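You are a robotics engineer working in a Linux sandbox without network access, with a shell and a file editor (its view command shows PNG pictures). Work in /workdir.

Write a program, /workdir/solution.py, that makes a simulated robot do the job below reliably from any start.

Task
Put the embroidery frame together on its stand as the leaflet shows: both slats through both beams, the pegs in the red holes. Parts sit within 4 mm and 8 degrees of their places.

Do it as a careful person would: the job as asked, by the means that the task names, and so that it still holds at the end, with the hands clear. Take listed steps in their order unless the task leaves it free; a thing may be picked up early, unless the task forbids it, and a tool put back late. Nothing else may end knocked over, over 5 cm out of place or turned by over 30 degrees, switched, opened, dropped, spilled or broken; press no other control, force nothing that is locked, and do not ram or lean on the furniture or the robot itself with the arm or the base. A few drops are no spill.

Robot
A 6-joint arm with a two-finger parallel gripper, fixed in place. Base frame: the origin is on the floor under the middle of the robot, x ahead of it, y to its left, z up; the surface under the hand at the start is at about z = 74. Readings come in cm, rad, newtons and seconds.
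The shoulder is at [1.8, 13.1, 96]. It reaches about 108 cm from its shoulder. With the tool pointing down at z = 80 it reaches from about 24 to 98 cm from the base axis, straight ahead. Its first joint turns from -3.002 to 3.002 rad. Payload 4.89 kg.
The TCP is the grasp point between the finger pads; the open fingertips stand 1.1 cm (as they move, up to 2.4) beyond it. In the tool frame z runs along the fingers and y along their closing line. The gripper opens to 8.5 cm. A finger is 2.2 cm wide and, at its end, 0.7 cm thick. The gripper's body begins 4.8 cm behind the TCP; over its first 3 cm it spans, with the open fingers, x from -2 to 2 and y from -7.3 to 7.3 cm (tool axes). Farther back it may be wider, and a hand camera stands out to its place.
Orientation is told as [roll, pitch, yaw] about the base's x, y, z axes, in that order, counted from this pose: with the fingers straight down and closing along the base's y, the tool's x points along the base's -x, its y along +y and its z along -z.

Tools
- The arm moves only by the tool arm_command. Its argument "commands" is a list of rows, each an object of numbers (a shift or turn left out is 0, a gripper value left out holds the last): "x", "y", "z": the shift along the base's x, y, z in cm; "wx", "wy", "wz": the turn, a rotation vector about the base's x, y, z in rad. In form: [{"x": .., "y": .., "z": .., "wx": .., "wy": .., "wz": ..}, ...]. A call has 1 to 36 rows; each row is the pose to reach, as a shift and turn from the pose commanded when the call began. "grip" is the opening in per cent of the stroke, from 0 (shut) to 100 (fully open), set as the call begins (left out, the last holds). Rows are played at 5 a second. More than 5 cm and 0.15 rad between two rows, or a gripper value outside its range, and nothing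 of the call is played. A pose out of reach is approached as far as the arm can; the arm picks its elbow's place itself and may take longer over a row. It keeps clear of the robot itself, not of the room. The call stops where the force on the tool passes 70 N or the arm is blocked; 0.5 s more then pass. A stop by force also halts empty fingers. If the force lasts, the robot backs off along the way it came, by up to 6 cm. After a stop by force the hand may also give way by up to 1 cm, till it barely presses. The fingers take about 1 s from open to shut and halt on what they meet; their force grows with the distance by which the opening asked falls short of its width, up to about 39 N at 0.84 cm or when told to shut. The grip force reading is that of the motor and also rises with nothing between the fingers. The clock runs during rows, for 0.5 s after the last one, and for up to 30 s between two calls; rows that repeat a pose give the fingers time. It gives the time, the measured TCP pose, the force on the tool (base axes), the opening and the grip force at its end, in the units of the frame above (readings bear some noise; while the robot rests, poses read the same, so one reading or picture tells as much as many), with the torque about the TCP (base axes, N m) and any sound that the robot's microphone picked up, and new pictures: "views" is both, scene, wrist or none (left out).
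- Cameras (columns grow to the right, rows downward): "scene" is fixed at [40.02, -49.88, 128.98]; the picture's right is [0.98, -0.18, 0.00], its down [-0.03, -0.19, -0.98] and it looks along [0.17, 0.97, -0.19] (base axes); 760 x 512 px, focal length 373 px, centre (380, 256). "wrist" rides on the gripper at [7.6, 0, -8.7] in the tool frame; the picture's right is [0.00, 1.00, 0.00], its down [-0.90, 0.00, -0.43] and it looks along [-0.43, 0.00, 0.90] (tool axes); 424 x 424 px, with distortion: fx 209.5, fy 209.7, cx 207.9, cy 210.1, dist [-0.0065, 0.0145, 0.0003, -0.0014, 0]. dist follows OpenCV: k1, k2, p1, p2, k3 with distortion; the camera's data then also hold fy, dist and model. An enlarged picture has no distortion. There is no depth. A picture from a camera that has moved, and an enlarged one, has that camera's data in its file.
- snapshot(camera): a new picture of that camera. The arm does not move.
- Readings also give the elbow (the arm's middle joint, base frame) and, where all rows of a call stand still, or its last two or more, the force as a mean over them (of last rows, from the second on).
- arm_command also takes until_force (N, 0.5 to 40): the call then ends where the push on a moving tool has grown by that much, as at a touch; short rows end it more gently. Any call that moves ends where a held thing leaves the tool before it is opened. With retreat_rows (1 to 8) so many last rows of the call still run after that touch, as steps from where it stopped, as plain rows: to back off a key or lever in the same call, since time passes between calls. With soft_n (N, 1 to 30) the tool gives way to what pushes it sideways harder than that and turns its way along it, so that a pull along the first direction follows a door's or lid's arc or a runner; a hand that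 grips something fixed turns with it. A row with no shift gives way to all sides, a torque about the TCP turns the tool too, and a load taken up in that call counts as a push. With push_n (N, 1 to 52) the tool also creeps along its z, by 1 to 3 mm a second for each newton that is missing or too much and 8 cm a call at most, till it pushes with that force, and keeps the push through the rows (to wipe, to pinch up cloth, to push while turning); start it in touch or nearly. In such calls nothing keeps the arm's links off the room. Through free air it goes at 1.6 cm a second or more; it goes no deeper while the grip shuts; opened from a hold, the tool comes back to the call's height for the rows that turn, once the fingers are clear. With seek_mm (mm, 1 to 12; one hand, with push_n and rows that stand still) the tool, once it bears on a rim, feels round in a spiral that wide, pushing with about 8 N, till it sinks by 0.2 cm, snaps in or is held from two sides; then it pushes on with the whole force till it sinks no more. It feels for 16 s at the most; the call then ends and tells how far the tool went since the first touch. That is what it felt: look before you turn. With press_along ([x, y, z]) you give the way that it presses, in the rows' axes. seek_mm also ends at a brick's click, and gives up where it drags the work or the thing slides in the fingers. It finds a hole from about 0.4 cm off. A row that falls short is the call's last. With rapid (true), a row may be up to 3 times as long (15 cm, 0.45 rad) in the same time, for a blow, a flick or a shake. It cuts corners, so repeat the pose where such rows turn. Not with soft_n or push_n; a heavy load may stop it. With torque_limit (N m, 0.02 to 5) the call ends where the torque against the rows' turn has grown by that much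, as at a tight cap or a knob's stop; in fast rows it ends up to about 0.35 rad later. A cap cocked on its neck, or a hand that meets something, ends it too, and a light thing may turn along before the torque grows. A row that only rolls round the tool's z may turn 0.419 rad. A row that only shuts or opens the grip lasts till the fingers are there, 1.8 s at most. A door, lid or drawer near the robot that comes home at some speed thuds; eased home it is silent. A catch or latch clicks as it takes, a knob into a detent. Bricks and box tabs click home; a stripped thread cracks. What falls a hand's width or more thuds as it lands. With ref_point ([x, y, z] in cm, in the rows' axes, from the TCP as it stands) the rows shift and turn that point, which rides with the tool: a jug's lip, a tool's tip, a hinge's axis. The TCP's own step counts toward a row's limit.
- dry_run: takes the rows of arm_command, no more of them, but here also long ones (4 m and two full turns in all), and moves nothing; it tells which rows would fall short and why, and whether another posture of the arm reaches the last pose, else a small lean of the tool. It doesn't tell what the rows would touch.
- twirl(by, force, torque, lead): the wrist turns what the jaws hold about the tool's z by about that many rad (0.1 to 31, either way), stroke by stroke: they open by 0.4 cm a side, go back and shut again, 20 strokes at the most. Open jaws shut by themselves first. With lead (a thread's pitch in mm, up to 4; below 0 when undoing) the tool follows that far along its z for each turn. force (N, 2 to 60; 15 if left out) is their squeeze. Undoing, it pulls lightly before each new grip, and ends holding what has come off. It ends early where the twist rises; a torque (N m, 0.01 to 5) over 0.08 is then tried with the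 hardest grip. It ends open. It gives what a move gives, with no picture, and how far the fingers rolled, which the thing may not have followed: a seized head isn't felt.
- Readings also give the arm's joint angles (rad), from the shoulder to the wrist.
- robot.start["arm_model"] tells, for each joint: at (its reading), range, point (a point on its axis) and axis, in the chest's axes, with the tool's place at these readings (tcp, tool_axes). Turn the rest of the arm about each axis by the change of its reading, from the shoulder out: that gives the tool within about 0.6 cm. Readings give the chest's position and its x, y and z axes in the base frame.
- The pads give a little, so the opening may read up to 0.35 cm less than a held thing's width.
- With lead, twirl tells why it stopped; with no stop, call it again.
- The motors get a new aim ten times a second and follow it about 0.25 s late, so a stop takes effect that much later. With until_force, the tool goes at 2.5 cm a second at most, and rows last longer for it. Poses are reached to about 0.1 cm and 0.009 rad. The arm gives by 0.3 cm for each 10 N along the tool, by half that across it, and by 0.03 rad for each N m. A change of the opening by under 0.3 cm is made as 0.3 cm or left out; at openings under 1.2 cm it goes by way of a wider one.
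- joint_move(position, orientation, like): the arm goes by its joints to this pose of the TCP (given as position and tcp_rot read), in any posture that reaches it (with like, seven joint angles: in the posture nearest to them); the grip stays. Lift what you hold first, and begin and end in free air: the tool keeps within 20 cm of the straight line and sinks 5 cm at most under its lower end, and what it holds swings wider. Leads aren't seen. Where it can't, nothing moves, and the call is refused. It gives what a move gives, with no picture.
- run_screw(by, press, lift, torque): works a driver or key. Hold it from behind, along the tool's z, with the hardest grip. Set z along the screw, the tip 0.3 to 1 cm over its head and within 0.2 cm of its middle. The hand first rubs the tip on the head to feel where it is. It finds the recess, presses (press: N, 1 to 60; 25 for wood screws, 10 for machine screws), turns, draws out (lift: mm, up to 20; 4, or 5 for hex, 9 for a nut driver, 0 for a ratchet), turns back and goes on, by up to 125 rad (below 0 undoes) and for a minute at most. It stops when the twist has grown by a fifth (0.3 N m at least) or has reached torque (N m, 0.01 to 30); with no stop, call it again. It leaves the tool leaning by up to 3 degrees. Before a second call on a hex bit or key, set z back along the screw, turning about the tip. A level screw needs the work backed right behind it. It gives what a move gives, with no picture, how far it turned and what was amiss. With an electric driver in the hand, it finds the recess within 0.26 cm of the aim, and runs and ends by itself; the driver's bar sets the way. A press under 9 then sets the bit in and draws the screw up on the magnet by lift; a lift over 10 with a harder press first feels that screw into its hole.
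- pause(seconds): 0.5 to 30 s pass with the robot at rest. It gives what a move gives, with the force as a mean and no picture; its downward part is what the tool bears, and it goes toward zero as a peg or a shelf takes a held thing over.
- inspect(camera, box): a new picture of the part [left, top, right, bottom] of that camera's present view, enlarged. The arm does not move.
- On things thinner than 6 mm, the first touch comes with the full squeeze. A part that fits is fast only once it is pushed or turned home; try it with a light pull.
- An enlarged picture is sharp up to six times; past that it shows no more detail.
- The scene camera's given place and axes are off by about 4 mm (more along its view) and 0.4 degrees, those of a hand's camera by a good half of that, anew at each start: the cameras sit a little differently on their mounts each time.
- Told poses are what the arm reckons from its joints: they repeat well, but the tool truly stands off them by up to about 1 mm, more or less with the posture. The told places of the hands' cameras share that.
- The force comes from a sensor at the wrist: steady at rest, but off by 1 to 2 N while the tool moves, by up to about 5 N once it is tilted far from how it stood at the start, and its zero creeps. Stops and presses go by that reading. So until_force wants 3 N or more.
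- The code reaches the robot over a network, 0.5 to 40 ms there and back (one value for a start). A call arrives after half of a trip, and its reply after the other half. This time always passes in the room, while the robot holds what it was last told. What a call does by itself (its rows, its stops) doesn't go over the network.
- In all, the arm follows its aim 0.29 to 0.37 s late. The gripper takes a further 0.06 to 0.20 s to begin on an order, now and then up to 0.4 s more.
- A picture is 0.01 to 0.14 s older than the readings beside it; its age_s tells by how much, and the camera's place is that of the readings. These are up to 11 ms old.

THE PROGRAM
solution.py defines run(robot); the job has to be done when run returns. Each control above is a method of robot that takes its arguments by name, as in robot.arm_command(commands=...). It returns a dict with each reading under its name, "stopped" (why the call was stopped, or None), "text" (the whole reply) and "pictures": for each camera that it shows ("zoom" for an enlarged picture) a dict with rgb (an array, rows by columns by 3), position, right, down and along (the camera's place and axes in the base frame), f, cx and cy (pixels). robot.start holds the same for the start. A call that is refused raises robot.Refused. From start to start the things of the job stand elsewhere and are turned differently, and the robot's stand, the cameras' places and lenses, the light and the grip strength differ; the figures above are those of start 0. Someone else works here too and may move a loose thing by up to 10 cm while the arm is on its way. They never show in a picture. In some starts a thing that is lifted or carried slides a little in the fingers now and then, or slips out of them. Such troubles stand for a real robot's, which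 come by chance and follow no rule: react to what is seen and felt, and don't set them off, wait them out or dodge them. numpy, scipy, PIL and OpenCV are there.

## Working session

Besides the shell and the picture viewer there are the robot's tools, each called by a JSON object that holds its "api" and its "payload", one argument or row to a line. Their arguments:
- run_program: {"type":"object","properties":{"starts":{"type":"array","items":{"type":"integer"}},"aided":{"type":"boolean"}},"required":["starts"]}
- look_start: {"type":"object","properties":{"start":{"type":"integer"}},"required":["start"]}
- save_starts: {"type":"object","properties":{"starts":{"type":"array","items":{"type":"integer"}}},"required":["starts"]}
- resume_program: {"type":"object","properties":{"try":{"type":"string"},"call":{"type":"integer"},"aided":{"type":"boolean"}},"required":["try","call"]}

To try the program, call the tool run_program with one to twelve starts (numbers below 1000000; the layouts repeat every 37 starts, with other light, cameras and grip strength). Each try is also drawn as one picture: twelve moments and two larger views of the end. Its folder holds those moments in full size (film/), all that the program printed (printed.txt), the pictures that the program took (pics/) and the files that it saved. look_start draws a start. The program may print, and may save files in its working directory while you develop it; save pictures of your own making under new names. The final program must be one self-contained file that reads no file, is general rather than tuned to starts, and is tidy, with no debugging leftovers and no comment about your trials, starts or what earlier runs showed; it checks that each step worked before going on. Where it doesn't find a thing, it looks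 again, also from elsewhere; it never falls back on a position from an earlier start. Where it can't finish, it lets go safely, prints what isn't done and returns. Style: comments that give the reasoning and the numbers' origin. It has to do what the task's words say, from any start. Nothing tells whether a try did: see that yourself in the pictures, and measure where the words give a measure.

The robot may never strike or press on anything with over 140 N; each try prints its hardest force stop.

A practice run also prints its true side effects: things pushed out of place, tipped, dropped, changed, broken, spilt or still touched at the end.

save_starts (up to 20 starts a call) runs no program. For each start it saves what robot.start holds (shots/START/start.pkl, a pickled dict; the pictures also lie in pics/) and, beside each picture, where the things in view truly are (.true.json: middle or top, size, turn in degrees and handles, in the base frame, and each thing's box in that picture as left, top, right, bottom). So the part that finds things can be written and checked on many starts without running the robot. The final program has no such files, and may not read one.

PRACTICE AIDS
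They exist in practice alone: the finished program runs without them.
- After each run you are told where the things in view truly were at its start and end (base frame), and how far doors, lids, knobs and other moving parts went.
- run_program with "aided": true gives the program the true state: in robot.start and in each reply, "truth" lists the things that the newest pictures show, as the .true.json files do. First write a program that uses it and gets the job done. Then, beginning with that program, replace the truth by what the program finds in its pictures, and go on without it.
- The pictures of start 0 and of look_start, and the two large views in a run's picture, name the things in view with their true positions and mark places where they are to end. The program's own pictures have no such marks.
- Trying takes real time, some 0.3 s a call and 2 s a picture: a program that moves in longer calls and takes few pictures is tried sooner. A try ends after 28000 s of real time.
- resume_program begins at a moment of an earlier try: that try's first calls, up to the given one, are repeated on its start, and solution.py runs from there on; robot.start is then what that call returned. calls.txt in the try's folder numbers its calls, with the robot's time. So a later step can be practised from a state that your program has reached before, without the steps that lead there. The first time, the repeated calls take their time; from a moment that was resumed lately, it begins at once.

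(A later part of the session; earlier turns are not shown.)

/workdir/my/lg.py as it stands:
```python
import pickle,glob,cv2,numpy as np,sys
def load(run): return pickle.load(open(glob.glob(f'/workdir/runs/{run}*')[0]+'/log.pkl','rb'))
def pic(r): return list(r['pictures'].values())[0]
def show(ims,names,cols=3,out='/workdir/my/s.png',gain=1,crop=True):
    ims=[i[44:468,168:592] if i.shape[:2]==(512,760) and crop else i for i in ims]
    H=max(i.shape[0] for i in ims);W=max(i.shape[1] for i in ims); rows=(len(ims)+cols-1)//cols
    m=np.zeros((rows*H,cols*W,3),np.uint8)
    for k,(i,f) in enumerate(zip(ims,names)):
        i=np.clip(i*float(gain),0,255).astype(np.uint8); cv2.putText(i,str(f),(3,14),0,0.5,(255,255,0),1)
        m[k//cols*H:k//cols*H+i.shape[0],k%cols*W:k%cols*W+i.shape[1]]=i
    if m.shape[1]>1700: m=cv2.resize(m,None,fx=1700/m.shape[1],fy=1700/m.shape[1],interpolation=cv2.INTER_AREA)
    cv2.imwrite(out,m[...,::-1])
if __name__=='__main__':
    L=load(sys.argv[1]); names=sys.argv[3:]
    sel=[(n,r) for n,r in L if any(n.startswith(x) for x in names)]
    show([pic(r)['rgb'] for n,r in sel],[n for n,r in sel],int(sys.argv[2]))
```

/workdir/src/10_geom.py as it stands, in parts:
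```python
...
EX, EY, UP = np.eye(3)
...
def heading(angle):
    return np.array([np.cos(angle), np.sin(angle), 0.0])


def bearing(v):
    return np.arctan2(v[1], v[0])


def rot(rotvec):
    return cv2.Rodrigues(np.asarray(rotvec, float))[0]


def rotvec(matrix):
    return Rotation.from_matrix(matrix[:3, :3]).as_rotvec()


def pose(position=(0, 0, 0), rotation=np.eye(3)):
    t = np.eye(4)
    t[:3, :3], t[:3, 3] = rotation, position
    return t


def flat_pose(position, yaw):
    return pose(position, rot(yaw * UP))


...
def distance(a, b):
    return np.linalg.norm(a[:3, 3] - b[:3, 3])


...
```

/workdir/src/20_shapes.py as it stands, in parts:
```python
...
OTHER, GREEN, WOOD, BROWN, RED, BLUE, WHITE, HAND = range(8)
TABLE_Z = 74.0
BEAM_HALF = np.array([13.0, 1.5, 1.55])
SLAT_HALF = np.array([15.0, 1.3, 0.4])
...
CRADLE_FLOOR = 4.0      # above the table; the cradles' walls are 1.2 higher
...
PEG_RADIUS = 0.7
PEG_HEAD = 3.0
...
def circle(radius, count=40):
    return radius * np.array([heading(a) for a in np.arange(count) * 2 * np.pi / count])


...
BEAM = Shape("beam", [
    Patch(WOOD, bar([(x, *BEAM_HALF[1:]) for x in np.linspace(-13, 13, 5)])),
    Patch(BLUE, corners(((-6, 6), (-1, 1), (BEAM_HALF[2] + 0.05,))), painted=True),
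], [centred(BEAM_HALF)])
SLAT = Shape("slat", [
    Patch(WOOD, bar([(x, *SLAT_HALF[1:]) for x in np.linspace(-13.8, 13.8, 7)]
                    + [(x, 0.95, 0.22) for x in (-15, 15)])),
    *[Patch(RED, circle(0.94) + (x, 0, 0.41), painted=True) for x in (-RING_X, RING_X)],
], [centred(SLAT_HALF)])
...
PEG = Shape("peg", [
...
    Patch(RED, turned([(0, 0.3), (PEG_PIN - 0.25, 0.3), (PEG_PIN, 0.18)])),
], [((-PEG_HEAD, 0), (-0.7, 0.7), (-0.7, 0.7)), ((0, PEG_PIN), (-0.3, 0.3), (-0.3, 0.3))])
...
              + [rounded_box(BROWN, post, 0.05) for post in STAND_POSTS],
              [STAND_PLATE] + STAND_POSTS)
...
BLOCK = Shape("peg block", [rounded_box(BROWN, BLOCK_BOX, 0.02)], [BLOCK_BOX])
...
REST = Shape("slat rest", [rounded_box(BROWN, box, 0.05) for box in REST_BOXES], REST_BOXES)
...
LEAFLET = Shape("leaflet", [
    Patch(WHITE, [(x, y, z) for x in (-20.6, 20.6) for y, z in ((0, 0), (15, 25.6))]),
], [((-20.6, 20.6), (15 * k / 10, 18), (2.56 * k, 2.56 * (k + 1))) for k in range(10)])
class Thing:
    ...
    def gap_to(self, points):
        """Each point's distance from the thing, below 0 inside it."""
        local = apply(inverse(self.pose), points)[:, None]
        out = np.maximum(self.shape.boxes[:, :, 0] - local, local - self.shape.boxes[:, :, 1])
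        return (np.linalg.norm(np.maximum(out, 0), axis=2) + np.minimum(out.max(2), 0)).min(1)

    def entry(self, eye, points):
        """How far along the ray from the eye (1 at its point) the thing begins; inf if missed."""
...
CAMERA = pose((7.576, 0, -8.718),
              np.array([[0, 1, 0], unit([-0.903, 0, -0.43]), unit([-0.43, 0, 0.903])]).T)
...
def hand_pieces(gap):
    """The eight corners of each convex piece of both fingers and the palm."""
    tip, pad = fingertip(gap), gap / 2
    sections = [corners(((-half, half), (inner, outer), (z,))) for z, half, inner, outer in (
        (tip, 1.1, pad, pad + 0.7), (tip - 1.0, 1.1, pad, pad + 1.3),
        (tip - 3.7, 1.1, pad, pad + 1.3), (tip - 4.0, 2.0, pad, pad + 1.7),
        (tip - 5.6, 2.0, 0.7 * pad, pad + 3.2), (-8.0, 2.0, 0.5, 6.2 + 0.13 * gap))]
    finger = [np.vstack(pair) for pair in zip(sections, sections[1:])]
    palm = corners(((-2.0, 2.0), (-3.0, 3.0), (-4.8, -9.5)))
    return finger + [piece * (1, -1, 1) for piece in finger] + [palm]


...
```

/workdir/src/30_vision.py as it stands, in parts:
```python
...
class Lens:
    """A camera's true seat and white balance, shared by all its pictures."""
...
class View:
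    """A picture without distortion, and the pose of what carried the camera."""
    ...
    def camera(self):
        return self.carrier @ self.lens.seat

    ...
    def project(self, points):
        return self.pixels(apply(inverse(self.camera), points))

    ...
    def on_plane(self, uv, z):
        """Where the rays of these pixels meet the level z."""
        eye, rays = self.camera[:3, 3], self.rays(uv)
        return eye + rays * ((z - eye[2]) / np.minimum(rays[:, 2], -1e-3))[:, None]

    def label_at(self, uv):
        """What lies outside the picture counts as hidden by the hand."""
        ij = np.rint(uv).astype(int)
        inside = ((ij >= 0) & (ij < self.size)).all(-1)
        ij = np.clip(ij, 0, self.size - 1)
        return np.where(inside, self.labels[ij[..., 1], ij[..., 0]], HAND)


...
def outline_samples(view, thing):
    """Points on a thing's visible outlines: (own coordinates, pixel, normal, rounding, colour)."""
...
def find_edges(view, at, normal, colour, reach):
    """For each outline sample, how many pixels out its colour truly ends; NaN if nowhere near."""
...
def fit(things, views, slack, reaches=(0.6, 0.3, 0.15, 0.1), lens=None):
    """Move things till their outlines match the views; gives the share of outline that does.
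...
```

```bash
cd /workdir && cat > my/dev.py <<'E'
import sys,glob,pickle; sys.path.insert(0,'/workdir/my')
from lg import show
def lib(upto='99'):
    return ''.join(open(f).read() for f in sorted(glob.glob('/workdir/src/[0-9]*.py')) if f.split('/')[-1][:2]<=upto)
exec(compile(lib(),'lib','exec'))
np.set_printoptions(suppress=True,linewidth=200)
SH={s.name:s for s in (BEAM,SLAT,PEG,STAND,BLOCK,REST,LEAFLET)}
def folder(run): return sorted(glob.glob(f'/workdir/runs/{run}' if '_' in run else f'/workdir/runs/{run}*'))[0]
def load(run): return pickle.load(open(folder(run)+'/log.pkl','rb'))
def things_of(r): return [Thing(SH[n],p) for n,p in r['things'] if n in SH]
def mkview(r,lens=None,things=None):
    if lens is None: lens=Lens(r['seat']); lens.balance=r['balance']
    v=View(r['picture'],lens,r['carrier'],r['gap'],things_of(r) if things is None else things); v.rec=r; return v
PAL=np.array([[90,90,90],[0,140,0],[240,200,100],[110,60,20],[255,0,0],[0,0,255],[255,255,255],[0,0,0]],np.uint8)
def draw(v,things,reach=0.1,lab=False):
    im=PAL[v.labels].copy() if lab else np.clip(v.rgb*1.3,0,255).astype(np.uint8)
    if not lab: im[v.labels==HAND]=im[v.labels==HAND]//2+np.array([30,0,40],np.uint8)
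    for t in things:
        s=outline_samples(v,t)
        if not s or not len(s[0]): continue
        own,at,n,r,c=s; sc=v.f/np.linalg.norm(t.position-v.camera[:3,3]); off=find_edges(v,at,n,c,max(1.5,reach*sc))
        for a,o in zip(at,off): cv2.circle(im,(int(a[0]*16),int(a[1]*16)),12,(255,0,255) if np.isnan(o) else (0,255,255) if abs(o)<max(1.2,.06*sc) else (255,255,0),-1,cv2.LINE_AA,4)
    return im
def desc(T): return '%s y%.2f t%s' % (np.round(T[:3, 3], 2), np.degrees(bearing(T[:3, 0])), np.round(np.degrees(np.arcsin(np.clip(T[2, :2],-1,1))), 2))
def d6(T): return '%s %s' % (np.round(T[:3, 3], 2), np.round(np.degrees(rotvec(T)), 2))
E
cat > my/v.py <<'E'
# v.py RUN cols [lab] calls...   show logged pictures with the fitted things
from dev import *
L=load(sys.argv[1]); args=sys.argv[3:]; lab='lab' in args; raw='raw' in args; args=[a for a in args if a not in('lab','raw')]
def want(r):
    for a in args:
        if a[0].isdigit():
            lo,hi=(a.split('-')*2)[:2] if '-' not in a else a.split('-')
            if int(lo)<=r['n']<=int(hi): return True
        elif a in r['where']: return True
    return not args
ims=[];names=[]
for r in L:
    if not want(r): continue
    th=things_of(r); fitted=[]
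    for n,b,p,q,w in r['fits']:
        if w.startswith('best_of') or n not in SH: continue
        t=next((t for t in th if t.shape.name==n and np.allclose(t.pose,b,atol=1e-6)),None) or next((t for t in th if t.shape.name==n and distance(t.pose,p)<1.5),None)
        if t is None: t=Thing(SH[n],p); th.append(t)
        t.pose=p
        if t not in fitted: fitted.append(t)
    v=mkview(r,things=th); ims.append(np.clip(v.rgb*1.3,0,255).astype(np.uint8) if raw else draw(v,fitted)); names.append('%d %s'%(r['n'],r['where']))
    if lab: ims.append(draw(v,[],lab=True)); names.append('')
show(ims,names,int(sys.argv[2]))
E
python3 - <<'E'
import sys; sys.path.insert(0,'/workdir/my')
from dev import *
ims=[];n=[]
for run in ('011_start0','011_start28'):
    for r in load(run)[1:]: ims.append(draw(mkview(r),[])); n.append(r['n'])
for r in load('011_start0')[1:]: ims.append(draw(mkview(r),[],lab=True)); n.append(r['n'])
show(ims,n,4)
E
```

```text
(no output)
```

View /workdir/my/s.png

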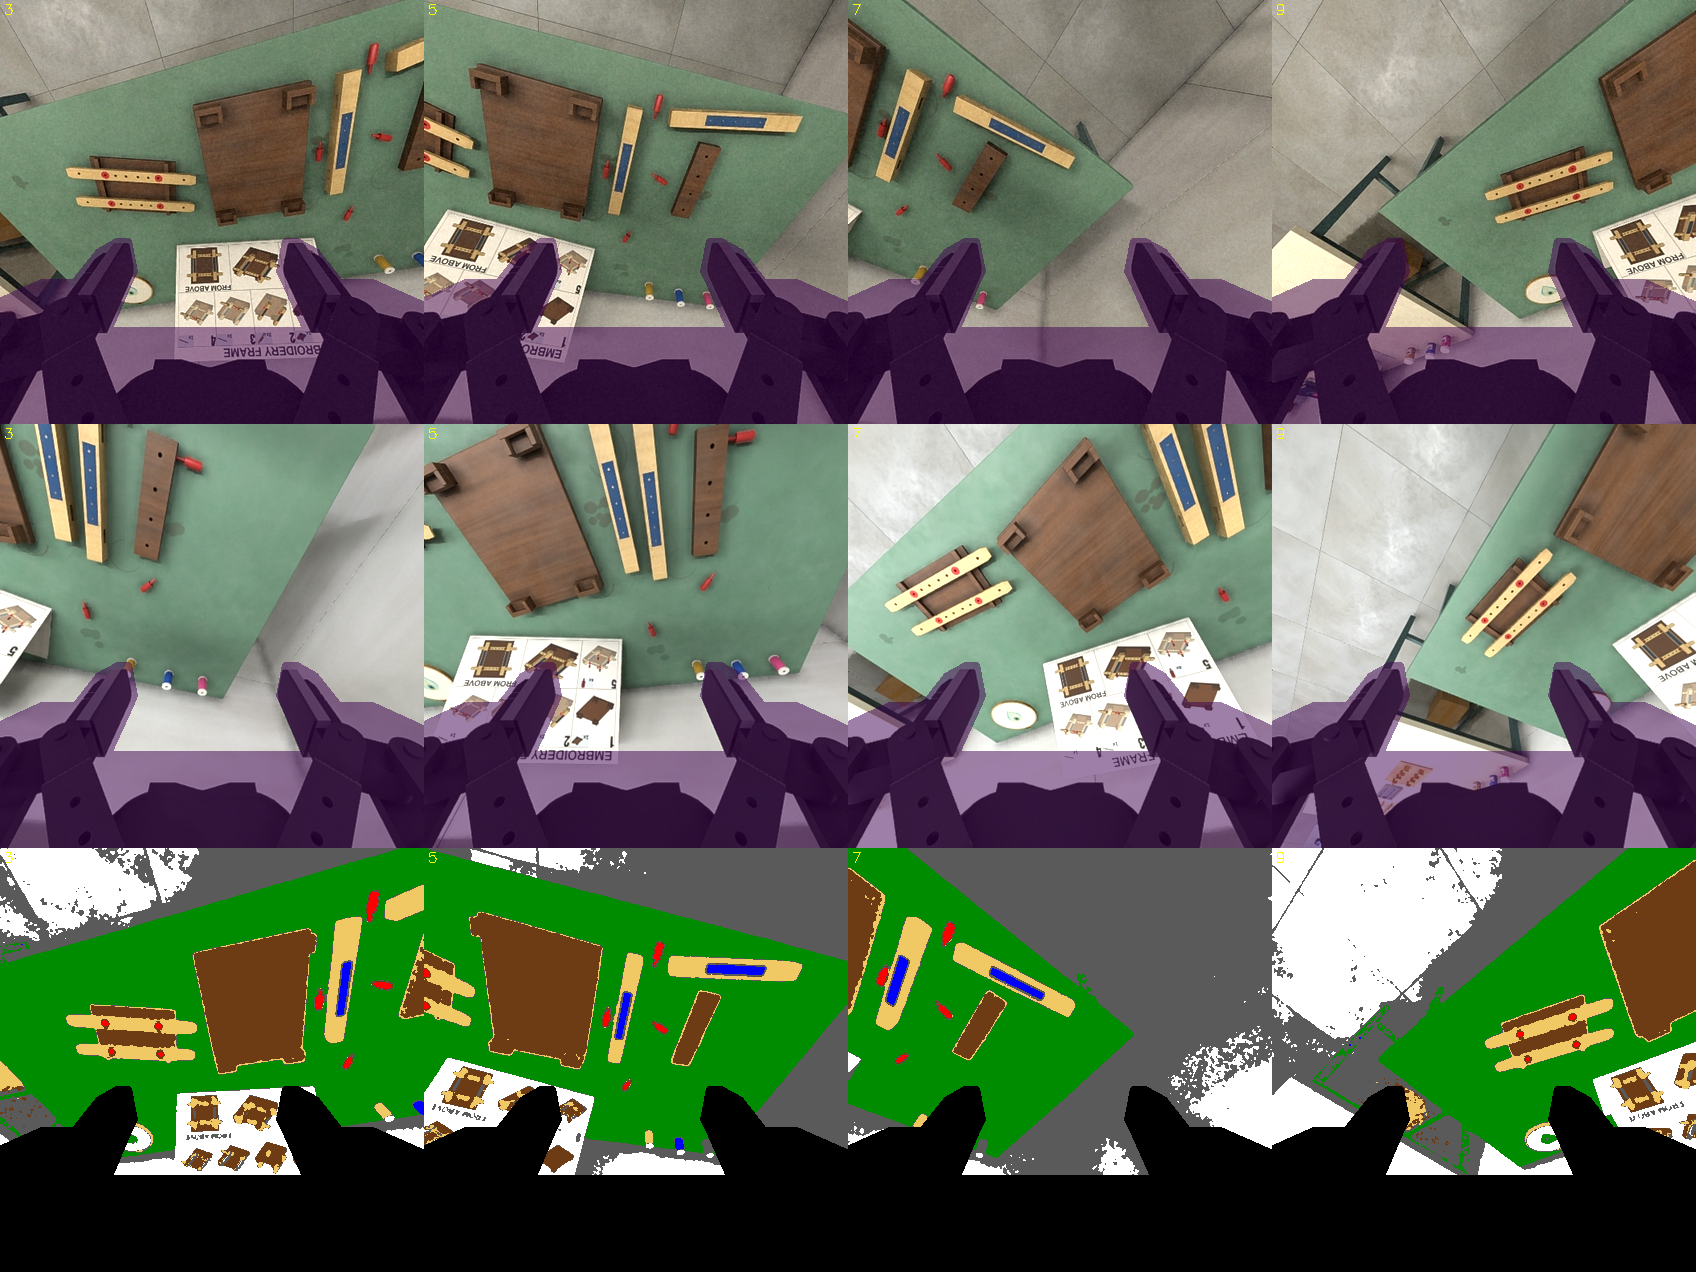

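```bash
cd /workdir && sed -i 's/palm = corners(((-2.0, 2.0), (-3.0, 3.0), (-4.8, -9.5)))/palm = corners(((-2.0, 2.0), (-3.0, 3.0), (-5.0, -9.5)))/' src/20_shapes.py && cat > src/35_finding.py <<'E'
# ----------------------------------------------------------------------------
# Finding things
# ----------------------------------------------------------------------------

# How far a pose may be off (shifts, then turns, in the thing's own axes).
RESTING = (1.0, 1.0, 1e-3, 1e-4, 1e-4, 0.2)     # it lies level on something known
STANDING = (1e-3, 1.0, 1.0, 1e-4, 1e-4, 1e-4)   # a peg on one of its ends
ANYHOW = (1.0, 1.0, 1.0, 0.05, 0.1, 0.2)
ROUGHLY = (1.5, 0.8, 0.4, 0.2, 0.1)             # reaches for a first guess
SURE = 0.7                                      # share of the outline that has to match

# The table is mapped in cells of 1 cm, all round what the arm reaches.
MAP_HALF = 140
MAP_CELLS = np.stack(np.meshgrid(*[np.arange(-MAP_HALF, MAP_HALF + 1.0)] * 2, indexing="ij"), axis=2)


def from_above(views, z):
    """The map of what shows at the level z, each cell from the nearest view that has it."""
    points = np.dstack([MAP_CELLS, np.full(MAP_CELLS.shape[:2], z)])
    labels, nearest = np.full(points.shape[:2], HAND), np.full(points.shape[:2], np.inf)
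    for view in views:
        seen, away = view.label_at(view.project(points)), np.linalg.norm(points - view.camera[:3, 3], axis=2)
        better = (seen != HAND) & (away < nearest)
        labels[better], nearest[better] = seen[better], away[better]
    return labels


def best_rectangle(evidence, inner, outer):
    """The pose at which a rectangle is fullest of evidence and its rim emptiest; and the score.

    Evidence runs from -1 to 1, and so does the score.
    """
    best = (-np.inf, None)
    offsets = MAP_CELLS[MAP_HALF - 28:MAP_HALF + 29, MAP_HALF - 28:MAP_HALF + 29]
    symmetric = inner[1][0] == -inner[1][1]
    for yaw in np.radians(np.arange(0, 180 if symmetric else 360, 4)):
        own = offsets @ rot(yaw * UP)[:2, :2]
        inside, around = (np.all((own > np.array(box)[:, 0]) & (own < np.array(box)[:, 1]), axis=2)
                          for box in (inner, outer))
        rim = around & ~inside
        score = cv2.filter2D(evidence.astype(np.float32), -1, (inside / inside.sum() - rim / rim.sum()) / 2)
        cell = np.unravel_index(score.argmax(), score.shape)
        if score[cell] > best[0]:
            best = (score[cell], flat_pose((*MAP_CELLS[cell], TABLE_Z), yaw))
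    return best


def find_fixtures(views):
    """The leaflet, stand, slat rest and peg block, as far as the views show them."""
    found = []
    for shape, colour, level in ((LEAFLET, WHITE, 0), (STAND, BROWN, 2), (REST, BROWN, 1), (BLOCK, BROWN, 2)):
        labels = from_above(views, TABLE_Z + level)
        evidence = (labels == colour) * 1.0 - (labels == GREEN)
        if shape is LEAFLET:    # only its lower edge is at the table's level
            inner, outer = ((-20.6, 20.6), (0, 3)), ((-33, 33), (-2, 3))
        else:
            inner = shape.bounds.T[:2]
            outer = inner + (-2, 2)
            evidence += 0.5 * (labels == WOOD) * (shape is not BLOCK)     # parts may lie on it
        for thing in found:
            cells = np.dstack([MAP_CELLS, np.full(labels.shape, TABLE_Z + level)]).reshape(-1, 3)
            for view in views:
                evidence[np.isfinite(thing.entry(view.camera[:3, 3], cells)).reshape(labels.shape)
                         & (evidence > 0)] = 0
        score, place = best_rectangle(evidence, inner, outer)
        if score > 0.5:
            found.append(Thing(shape, place))
            fit(found[-1:], views, RESTING, ROUGHLY)
    return found


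def blobs(view, mask):
    count, index, stats, _ = cv2.connectedComponentsWithStats(mask.astype(np.uint8))
    return [np.argwhere(index == k)[:, ::-1] for k in range(1, count) if stats[k, cv2.CC_STAT_AREA] >= 8]


def footprint(view, blob, z):
    """Middle, bearing, length and width of a blob, if it lies at the level z."""
    middle, sides, angle = cv2.minAreaRect(view.on_plane(blob, z)[:, :2].astype(np.float32))
    return np.array([*middle, z]), np.radians(angle + 90 * (sides[1] > sides[0])), max(sides), min(sides)


def level_by_size(view, z, seen_size, true_size):
    """What seems too large at the level z is nearer to the camera."""
    return view.camera[2, 3] - (view.camera[2, 3] - z) * true_size / max(seen_size, 0.1)


def beam_guesses(view, _):
    """A beam is known by its blue strip, 12 by 2 cm."""
    for blob in blobs(view, view.labels == BLUE):
        _, _, length, width = footprint(view, blob, TABLE_Z + 3.1)
        if 9 < length < 17 and length > 3 * width:
            guesses = []
            for floor, slack in ((0, RESTING), (CRADLE_FLOOR, RESTING), (2, ANYHOW)):
                middle, yaw, _, _ = footprint(view, blob, TABLE_Z + floor + 2 * BEAM_HALF[2])
                guesses.append((flat_pose(middle - BEAM_HALF[2] * UP, yaw), slack))
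            yield BEAM, guesses


def red_blobs(view):
    """Red rings, which have wood all round, and the other red blobs."""
    rings, others = [], []
    for blob in blobs(view, view.labels == RED):
        middle, _, length, _ = footprint(view, blob, TABLE_Z + 2.7)
        around = view.label_at(view.project(middle + circle(1.15, 16) * length / 1.9))
        is_ring = 1.3 < length < 3.0 and np.isin(around, (WOOD, HAND)).mean() > 0.45
        (rings if is_ring else others).append(blob)
    return rings, others


def slat_guesses(view, _):
    """A slat is known by two red rings with wood between them."""
    for pair in itertools.combinations(red_blobs(view)[0], 2):
        centres = [blob.mean(0) for blob in pair]
        a, b = view.on_plane(centres, TABLE_Z + 2.7)
        between = view.label_at(np.linspace(*centres, 30)[3:-3])
        if 11 < np.linalg.norm(a - b) < 15 and (between == WOOD).mean() > 0.6:
            guesses = []
            for floor, slack in ((REST.bounds[1, 2], RESTING), (0, RESTING), (2, ANYHOW), (5, ANYHOW)):
                a, b = view.on_plane(centres, TABLE_Z + floor + 2 * SLAT_HALF[2])
                guesses.append((flat_pose((a + b) / 2 - SLAT_HALF[2] * UP, bearing(b - a)), slack))
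            yield SLAT, guesses


def upright(position, pin=-UP):
    return pose(position, np.c_[pin, EY, np.cross(pin, EY)])


def peg_guesses(view, supports):
    """Any other red blob of about its size may be a peg, lying either way or standing."""
    eye = view.camera[:3, 3]
    for blob in red_blobs(view)[1]:
        ground = view.on_plane(blob.mean(0), TABLE_Z)[0]
        floors = {TABLE_Z} | {TABLE_Z + top for thing in supports for top in thing.shape.boxes[:, 2, 1]
                              if top < 4 and thing.gap_to(np.linspace(ground, eye, 60)).min() < 1.5}
        guesses = []
        for floor in floors:
            middle, yaw, length, _ = footprint(view, blob, floor + PEG_RADIUS)
            if 1.2 < length < 7:
                # The shoulder is 0.7 cm from the middle of the whole peg, whose thin pin may not show.
                guesses += [(flat_pose(middle + np.clip(3.0 - length / 2, 0.7, 1.5) * heading(way), way), RESTING)
                            for way in (yaw, yaw + np.pi)]
                middle = footprint(view, blob, floor + PEG_HEAD / 2)[0]
                guesses += [(upright(middle + way * PEG_HEAD / 2 * UP, way * UP), STANDING) for way in (-1, 1)]
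        yield PEG, guesses


def best_of(view, shape, guesses):
    """The guess that fits best, as a thing with its share of matching outline and its slack."""
    best = None
    for place, slack in guesses:
        thing = Thing(shape, place)
        thing.slack = slack
        # A free pose fits a little better than a resting one even where the thing does rest.
        thing.share = fit([thing], [view], slack, ROUGHLY[shape is PEG:]) - 0.08 * (slack is ANYHOW)
        if best is None or thing.share > best.share:
            best = thing
        if best.share > 0.9 and shape is not PEG:
            break
    return best


def find_parts(view, fixtures):
    """The beams, slats and pegs that a view shows."""
    found = []
    for guesser in (beam_guesses, slat_guesses, peg_guesses):
        for shape, guesses in guesser(view, fixtures):
            view.things = fixtures + found
            thing = best_of(view, shape, guesses)
            if thing and thing.share > 0.45:
                found.append(thing)
    return found


E
cat > my/t3.py <<'E'
from dev import *
import time
for run in sys.argv[1:]:
    L=load(run)[1:]; lens=Lens(CAMERA); lens.balance=L[-1]['balance']
    V=[mkview(r,lens,[]) for r in L]
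    t=time.time(); fx=find_fixtures(V); print(run,time.time()-t)
    for f in fx: print('  ',f.shape.name,desc(f.pose))
    ims=[]
    for v in V:
        t=time.time(); ps=find_parts(v,fx); print(' view',v.rec['n'],round(time.time()-t,2))
        for p in ps: print('  ',p.shape.name,desc(p.pose),round(p.share,2),p.slack[:3])
        ims.append(draw(v,fx+ps))
show(ims,'abcdef',4)
E
python3 my/t3.py 011_start28 011_start0
```

```text
011_start28 9.325378656387329
   leaflet [ 88.81 -34.98  74.  ] y-99.43 t[-0.  0.]
   stand [ 63.14 -29.66  74.  ] y9.20 t[ 0. -0.]
   slat rest [ 53.54 -61.47  74.  ] y83.33 t[ 0. -0.]
   peg block [61.48  6.76 74.  ] y-0.17 t[ 0. -0.]
 view 3 0.37
   beam [ 59.69 -10.25  75.55] y5.02 t[0. 0.] 0.91 (1.0, 1.0, 0.001)
   beam [62.01 -3.84 75.55] y2.77 t[-0. -0.] 0.86 (1.0, 1.0, 0.001)
   peg [53.29 10.84 74.7 ] y-93.74 t[0. 0.] 0.85 (1.0, 1.0, 0.001)
   peg [77.52  8.43 74.7 ] y144.55 t[0. 0.] 0.85 (1.0, 1.0, 0.001)
   peg [88.93 -6.3  74.7 ] y-168.24 t[ 0. -0.] 0.83 (1.0, 1.0, 0.001)
 view 5 0.43
   beam [ 59.69 -10.19  75.55] y5.02 t[ 0. -0.] 0.93 (1.0, 1.0, 0.001)
   beam [62.02 -3.72 75.55] y2.82 t[0. 0.] 0.88 (1.0, 1.0, 0.001)
   peg [50.64  0.66 74.  ] y12.00 t[-90.   0.] 0.86 (0.001, 1.0, 1.0)
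   peg [53.36 10.88 74.7 ] y-92.58 t[0. 0.] 0.78 (1.0, 1.0, 0.001)
   peg [77.5   8.47 74.7 ] y146.25 t[ 0. -0.] 0.92 (1.0, 1.0, 0.001)
   peg [91.55 -5.81 74.7 ] y9.72 t[-0. -0.] 0.76 (1.0, 1.0, 0.001)
 view 7 1.16
   beam [62.   -3.53 75.55] y2.88 t[-0. -0.] 0.96 (1.0, 1.0, 0.001)
   beam [59.67 -9.97 75.55] y5.08 t[-0. -0.] 0.93 (1.0, 1.0, 0.001)
   peg [ 50.31 -54.65  74.9 ] y-64.14 t[-90.  -0.] 0.78 (0.001, 1.0, 1.0)
   peg [88.89 -6.18 74.7 ] y-166.24 t[0. 0.] 0.93 (1.0, 1.0, 0.001)
   peg [ 48.76 -67.47  74.  ] y-87.81 t[-90.  -0.] 0.58 (0.001, 1.0, 1.0)
   peg [ 58.33 -56.09  74.  ] y-78.35 t[-90.  -0.] 0.67 (0.001, 1.0, 1.0)
   peg [ 56.82 -68.4   74.  ] y-69.50 t[-90.  -0.] 0.5 (0.001, 1.0, 1.0)
 view 9 0.95
   peg [ 50.55 -54.96  74.  ] y39.37 t[-90.   0.] 0.75 (0.001, 1.0, 1.0)
   peg [ 58.41 -55.9   74.9 ] y5.68 t[-90.   0.] 0.6 (0.001, 1.0, 1.0)
   peg [ 48.9  -67.17  77.  ] y6.92 t[90. -0.] 0.53 (0.001, 1.0, 1.0)
011_start0 9.449562549591064
   leaflet [83.26 60.96 74.  ] y-54.11 t[0. 0.]
   stand [61.01 47.08 74.  ] y42.79 t[ 0. -0.]
   slat rest [81.8  26.09 74.  ] y117.71 t[0. 0.]
   peg block [34.87 72.95 74.  ] y44.97 t[-0.  0.]
 view 3 1.19
   beam [46.71 59.73 75.55] y44.96 t[-0. -0.] 0.82 (1.0, 1.0, 0.001)
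   peg [34.2  53.57 74.7 ] y45.82 t[ 0. -0.] 0.84 (1.0, 1.0, 0.001)
   peg [41.47 66.8  74.7 ] y-69.19 t[0. 0.] 0.9 (1.0, 1.0, 0.001)
   peg [50.2  57.91 74.7 ] y-133.83 t[ 0. -0.] 0.75 (1.0, 1.0, 0.001)
   peg [81.56 18.6  74.  ] y14.24 t[-90.   0.] 0.67 (0.001, 1.0, 1.0)
   peg [76.01 29.72 74.  ] y-86.03 t[-90.  -0.] 0.67 (0.001, 1.0, 1.0)
   peg [88.22 21.58 74.7 ] y-160.56 t[0. 0.] 0.58 (1.0, 1.0, 0.001)
   peg [57.9  78.83 74.7 ] y-149.09 t[0. 0.] 0.82 (1.0, 1.0, 0.001)
 view 5 0.51
   beam [21.98 63.3  75.55] y144.77 t[ 0. -0.] 0.73 (1.0, 1.0, 0.001)
   beam [46.94 59.51 75.55] y44.88 t[-0. -0.] 0.77 (1.0, 1.0, 0.001)
   peg [34.42 53.37 74.7 ] y42.04 t[0. 0.] 0.7 (1.0, 1.0, 0.001)
   peg [51.2 58.4 77. ] y119.49 t[90. -0.] 0.84 (0.001, 1.0, 1.0)
   peg [41.69 66.6  74.7 ] y-69.16 t[0. 0.] 0.84 (1.0, 1.0, 0.001)
   peg [58.04 78.71 74.7 ] y-154.90 t[ 0. -0.] 0.75 (1.0, 1.0, 0.001)
 view 7 0.52
   beam [47.34 59.34 75.55] y44.93 t[ 0. -0.] 0.9 (1.0, 1.0, 0.001)
   beam [22.43 63.13 75.55] y144.76 t[-0. -0.] 0.87 (1.0, 1.0, 0.001)
   peg [34.92 53.26 74.7 ] y44.93 t[-0. -0.] 0.95 (1.0, 1.0, 0.001)
   peg [50.86 57.53 74.7 ] y-132.41 t[ 0. -0.] 0.68 (1.0, 1.0, 0.001)
   peg [42.13 66.56 74.7 ] y-66.85 t[-0.  0.] 0.77 (1.0, 1.0, 0.001)
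   peg [58.42 78.57 74.7 ] y-153.31 t[ 0. -0.] 0.79 (1.0, 1.0, 0.001)
 view 9 0.69
   peg [75.62 30.24 74.  ] y9.40 t[-90.   0.] 0.67 (0.001, 1.0, 1.0)
   peg [81.34 18.98 74.9 ] y24.59 t[-90.   0.] 0.72 (0.001, 1.0, 1.0)
   peg [82.9  34.07 74.  ] y-14.73 t[-90.  -0.] 0.5 (0.001, 1.0, 1.0)
```

View /workdir/my/s.png

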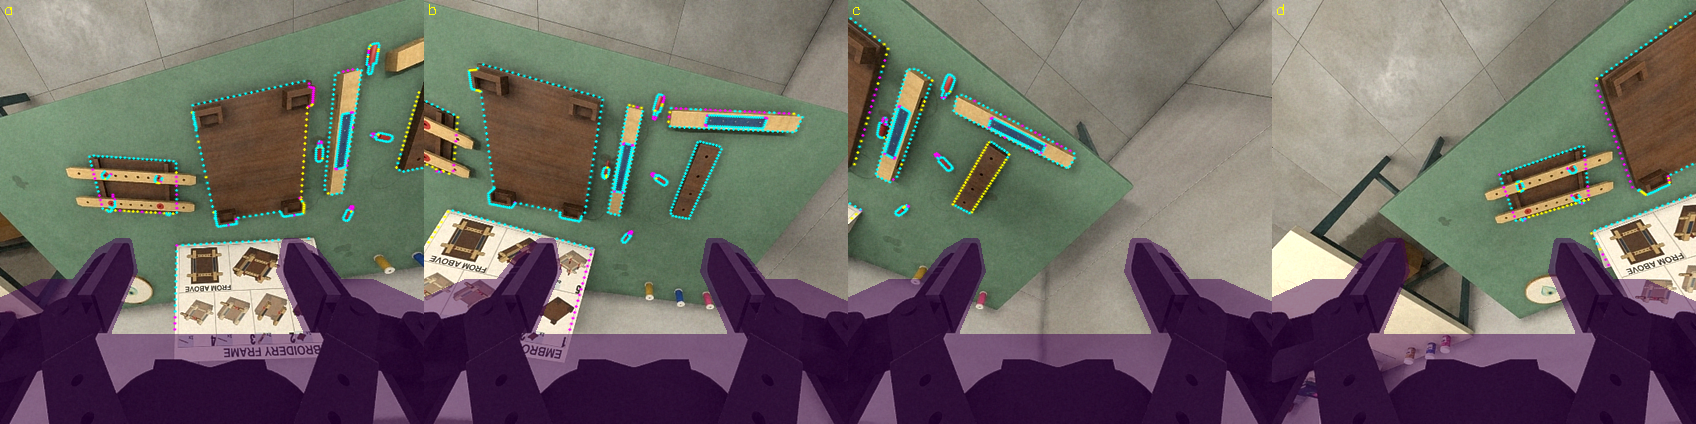

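```bash
cd /workdir && ls . src my runs && wc -l src/*.py my/*.py && cat src/10_geom.py src/20_shapes.py
```

```text
.:
my
pics
runs
shots
solution.py
src
start0

my:
base.py
c006.npy
cal1.py
cal2.py
col.py
dbg.py
dev.py
dims.py
e1.py
e2.py
e3.py
e4.py
e5.py
e6.py
l1.png
l2.png
lay.py
leaf.py
lg.py
meas.py
mont.py
ortho.py
prof.py
s.png
s1.png
scenes0.png
scenes12.png
scenes18.png
scenes6.png
sheet.py
t1.py
t2.py
t3.py
v.py
x0.py

runs:
002_start1
004_start0
005_start0
006_start6
007_start6
008_start6
009_start6
010_start6
011_start0
011_start28

src:
10_geom.py
20_shapes.py
30_vision.py
35_finding.py
40_arm.py
  103 src/10_geom.py
  172 src/20_shapes.py
  243 src/30_vision.py
  174 src/35_finding.py
  140 src/40_arm.py
   66 my/base.py
   52 my/cal1.py
   33 my/cal2.py
   21 my/col.py
   46 my/dbg.py
   25 my/dev.py
   37 my/dims.py
   25 my/e1.py
   33 my/e2.py
   29 my/e3.py
   48 my/e4.py
   38 my/e5.py
   14 my/e6.py
   31 my/lay.py
   18 my/leaf.py
   16 my/lg.py
   20 my/meas.py
   18 my/mont.py
    9 my/ortho.py
   25 my/prof.py
   20 my/sheet.py
   18 my/t1.py
   12 my/t2.py
   13 my/t3.py
   23 my/v.py
   54 my/x0.py
 1576 total
import functools
import itertools

import cv2
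import numpy as np
from scipy.ndimage import gaussian_filter1d
from scipy.spatial.transform import Rotation

# ----------------------------------------------------------------------------
# Geometry. Lengths are cm, angles rad, and a pose is a 4 x 4 matrix.
# ----------------------------------------------------------------------------

EX, EY, UP = np.eye(3)


def unit(v):
    return np.asarray(v, float) / max(np.linalg.norm(v), 1e-12)


def heading(angle):
    return np.array([np.cos(angle), np.sin(angle), 0.0])


def bearing(v):
    return np.arctan2(v[1], v[0])


def rot(rotvec):
    return cv2.Rodrigues(np.asarray(rotvec, float))[0]


def rotvec(matrix):
    return Rotation.from_matrix(matrix[:3, :3]).as_rotvec()


def pose(position=(0, 0, 0), rotation=np.eye(3)):
    t = np.eye(4)
    t[:3, :3], t[:3, 3] = rotation, position
    return t


def flat_pose(position, yaw):
    return pose(position, rot(yaw * UP))


def inverse(t):
    return pose(-t[:3, 3] @ t[:3, :3], t[:3, :3].T)


def apply(t, points):
    return np.asarray(points, float) @ t[:3, :3].T + t[:3, 3]


def shifted(t, shift):
    return pose(t[:3, 3] + shift, t[:3, :3])


def nudged(t, step):
    """The pose after a shift and a turn (six numbers) in its own axes."""
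    return t @ pose(step[:3], rot(step[3:]))


def swung(t, centre, turn):
    """The pose after a turn (a rotation vector) about a point."""
    return pose(centre, rot(turn)) @ shifted(t, -centre)


def reversed_ends(t):
    """The same place for a bar whose two ends are alike."""
    return t @ np.diag([-1.0, -1.0, 1.0, 1.0])


def wrapped(angle):
    return (angle + np.pi) % (2 * np.pi) - np.pi


def turn_between(a, b):
    """The shortest rotation that takes direction a to direction b."""
    axis = np.cross(a, b)
    return rot(unit(axis) * np.arctan2(np.linalg.norm(axis), np.dot(a, b)))


def distance(a, b):
    return np.linalg.norm(a[:3, 3] - b[:3, 3])


def angle_between(a, b):
    return np.linalg.norm(rotvec(a[:3, :3].T @ b[:3, :3]))


def corners(box):
    """A box is ((x0, x1), (y0, y1), (z0, z1))."""
    return np.array(list(itertools.product(*box)), float)


def lattice(ends, spacing):
    """Points that fill a solid with eight corners, listed in the order of corners()."""
    cube = np.reshape(ends, (2, 2, 2, 3))
    shares = [np.linspace(0, 1, 1 + max(1, int(np.ceil(
        np.linalg.norm(np.diff(cube, axis=k), axis=3).max() / spacing)))) for k in range(3)]
    return np.einsum("ai,bj,ck,ijkn->abcn", *[np.c_[1 - s, s] for s in shares], cube).reshape(-1, 3)


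# ----------------------------------------------------------------------------
# The kit. All sizes were measured in enlarged pictures of the hand camera.
# ----------------------------------------------------------------------------

OTHER, GREEN, WOOD, BROWN, RED, BLUE, WHITE, HAND = range(8)

TABLE_Z = 74.0
BEAM_HALF = np.array([13.0, 1.5, 1.55])
SLAT_HALF = np.array([15.0, 1.3, 0.4])
CRADLE_Y = 8.45         # the beams lie this far to either side of the stand's middle
CRADLE_FLOOR = 4.0      # above the table; the cradles' walls are 1.2 higher
CRADLE_WALL = 1.2
SLOT_X = 8.1            # slots from the beam's middle, at half its height
RING_X = 6.2            # red holes from the slat's middle
PEG_RADIUS = 0.7
PEG_HEAD = 3.0
PEG_PIN = 1.6


class Patch:
    """A convex piece of one colour; its outline is what a picture is matched to."""

    def __init__(self, colour, points, rounding=0.0, painted=False):
        self.colour, self.points = colour, np.asarray(points, float)
        self.rounding = rounding    # radius of its edges, around the points
        self.painted = painted      # lies on the top face and shows from above only


class Shape:
    """How a kind of thing looks (patches) and what room it takes (boxes)."""

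    def __init__(self, name, patches, boxes):
        self.name, self.patches, self.boxes = name, patches, np.array(boxes, float)
        self.points = np.vstack([p.points for p in patches])
        self.colour = patches[0].colour
        self.filling = np.vstack([lattice(corners(box), 0.8) for box in self.boxes])
        self.bounds = np.array([self.boxes[:, :, 0].min(0), self.boxes[:, :, 1].max(0)])


def circle(radius, count=40):
    return radius * np.array([heading(a) for a in np.arange(count) * 2 * np.pi / count])


def rounded_box(colour, box, radius):
    return Patch(colour, corners(np.array(box) + [radius, -radius]), radius)


def bar(stations):
    """Corners of cross sections (x, half width, half height) along a bar."""
    return np.vstack([corners(((x,), (-w, w), (-h, h))) for x, w, h in stations])


def turned(stations):
    """Points on circles (x, radius) about the x axis."""
    return np.vstack([np.roll(circle(r), 1, axis=1) + x * EX for x, r in stations])


def centred(half):
    return [(-h, h) for h in half]


# Long things run along their x. Sections in between keep an outline whole when
# one end of a held bar lies behind the camera.
BEAM = Shape("beam", [
    Patch(WOOD, bar([(x, *BEAM_HALF[1:]) for x in np.linspace(-13, 13, 5)])),
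    Patch(BLUE, corners(((-6, 6), (-1, 1), (BEAM_HALF[2] + 0.05,))), painted=True),
], [centred(BEAM_HALF)])

SLAT = Shape("slat", [
    Patch(WOOD, bar([(x, *SLAT_HALF[1:]) for x in np.linspace(-13.8, 13.8, 7)]
                    + [(x, 0.95, 0.22) for x in (-15, 15)])),
    *[Patch(RED, circle(0.94) + (x, 0, 0.41), painted=True) for x in (-RING_X, RING_X)],
], [centred(SLAT_HALF)])

# A peg's origin is at its shoulder, and its pin points along x.
PEG = Shape("peg", [
    Patch(RED, turned([(-PEG_HEAD, 0.5), (0.3 - PEG_HEAD, PEG_RADIUS), (0, PEG_RADIUS)])),
    Patch(RED, turned([(0, 0.3), (PEG_PIN - 0.25, 0.3), (PEG_PIN, 0.18)])),
], [((-PEG_HEAD, 0), (-0.7, 0.7), (-0.7, 0.7)), ((0, PEG_PIN), (-0.3, 0.3), (-0.3, 0.3))])

# The things below have their origin on the table. The beams run along the stand's x.
STAND_PLATE = ((-14.8, 14.8), (-11.5, 11.5), (0, 2.0))
STAND_POSTS = [(sorted((11.15 * a, 14.05 * a)), (y - 2.55, y + 2.55), (2.0, CRADLE_FLOOR + CRADLE_WALL))
               for a in (-1, 1) for y in (-CRADLE_Y, CRADLE_Y)]
STAND = Shape("stand", [rounded_box(BROWN, STAND_PLATE, 0.3)]
              + [rounded_box(BROWN, post, 0.05) for post in STAND_POSTS],
              [STAND_PLATE] + STAND_POSTS)

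BLOCK_BOX = ((-10, 10), (-2.5, 2.5), (0, 2))
BLOCK = Shape("peg block", [rounded_box(BROWN, BLOCK_BOX, 0.02)], [BLOCK_BOX])

REST_BOXES = [((-10, 10), (-7.5, 7.5), (0, 0.9))] + [
    ((x - 0.45, x + 0.45), (-7.3, 7.3), (0.9, 1.9)) for x in (-7.9, 7.9)]
REST = Shape("slat rest", [rounded_box(BROWN, box, 0.05) for box in REST_BOXES], REST_BOXES)

# The leaflet leans back by 30 degrees from its front edge (x); y points to its back.
LEAFLET = Shape("leaflet", [
    Patch(WHITE, [(x, y, z) for x in (-20.6, 20.6) for y, z in ((0, 0), (15, 25.6))]),
], [((-20.6, 20.6), (15 * k / 10, 18), (2.56 * k, 2.56 * (k + 1))) for k in range(10)])


class Thing:
    def __init__(self, shape, place):
        self.shape, self.pose = shape, place

    @property
    def position(self):
        return self.pose[:3, 3]

    @property
    def axis(self):
        return self.pose[:3, 0]

    def points(self):
        return apply(self.pose, self.shape.points)

    def gap_to(self, points):
        """Each point's distance from the thing, below 0 inside it."""
        local = apply(inverse(self.pose), points)[:, None]
        out = np.maximum(self.shape.boxes[:, :, 0] - local, local - self.shape.boxes[:, :, 1])
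        return (np.linalg.norm(np.maximum(out, 0), axis=2) + np.minimum(out.max(2), 0)).min(1)

    def entry(self, eye, points):
        """How far along the ray from the eye (1 at its point) the thing begins; inf if missed."""
        start = apply(inverse(self.pose), eye)
        rays = apply(inverse(self.pose), points) - start + 1e-9
        faces = (self.shape.boxes - start[:, None]) / rays[:, None, :, None]
        near, far = faces.min(3).max(2), faces.max(3).min(2)
        return np.where((near < far) & (near > 0), near, np.inf).min(1)


# ----------------------------------------------------------------------------
# The hand, in the tool's axes: the maker's figures, and the rest from pictures.
# ----------------------------------------------------------------------------

FULL_GAP = 8.53
CAMERA = pose((7.576, 0, -8.718),
              np.array([[0, 1, 0], unit([-0.903, 0, -0.43]), unit([-0.43, 0, 0.903])]).T)


def fingertip(gap):
    """How far the tips stand beyond the TCP: the fingers swing on 5.7 cm links."""
    return np.sqrt(5.715 ** 2 - (gap / 2 - 0.5) ** 2) - 3.25


def hand_pieces(gap):
    """The eight corners of each convex piece of both fingers and the palm."""
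    tip, pad = fingertip(gap), gap / 2
    sections = [corners(((-half, half), (inner, outer), (z,))) for z, half, inner, outer in (
        (tip, 1.1, pad, pad + 0.7), (tip - 1.0, 1.1, pad, pad + 1.3),
        (tip - 3.7, 1.1, pad, pad + 1.3), (tip - 4.0, 2.0, pad, pad + 1.7),
        (tip - 5.6, 2.0, 0.7 * pad, pad + 3.2), (-8.0, 2.0, 0.5, 6.2 + 0.13 * gap))]
    finger = [np.vstack(pair) for pair in zip(sections, sections[1:])]
    palm = corners(((-2.0, 2.0), (-3.0, 3.0), (-5.0, -9.5)))
    return finger + [piece * (1, -1, 1) for piece in finger] + [palm]


@functools.lru_cache(maxsize=None)
def hand_balls(gap):
    """Balls (x, y, z, radius) that stand for the hand; the fingers' ends are drawn finely."""
    groups = [(lattice(piece, 0.45), 0.0) if piece[:, 2].min() > fingertip(gap) - 3.8
              else (lattice(piece, 1.6), 0.3) for piece in hand_pieces(gap)]
    groups += [
        (apply(CAMERA, lattice(corners(((-1.2, 1.2), (-1.2, 1.2), (-2.4, 0))), 1.2)), 0.3),
        (np.linspace((8.1, 0, -9.8), (3.5, 0, -14), 5), 1.2),                       # its strut
        (lattice(corners(((-5.4, -3), (-2.2, 2.2), (-12.3, -8.3))), 1.4), 0.3),     # plug box
        (circle(3.75, 20) - 8.5 * UP, 0.3),
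        (np.outer([-12.5, -15, -18, -21], UP), 4.6),
    ]
    return np.vstack([np.c_[points, np.full(len(points), radius)] for points, radius in groups])
```

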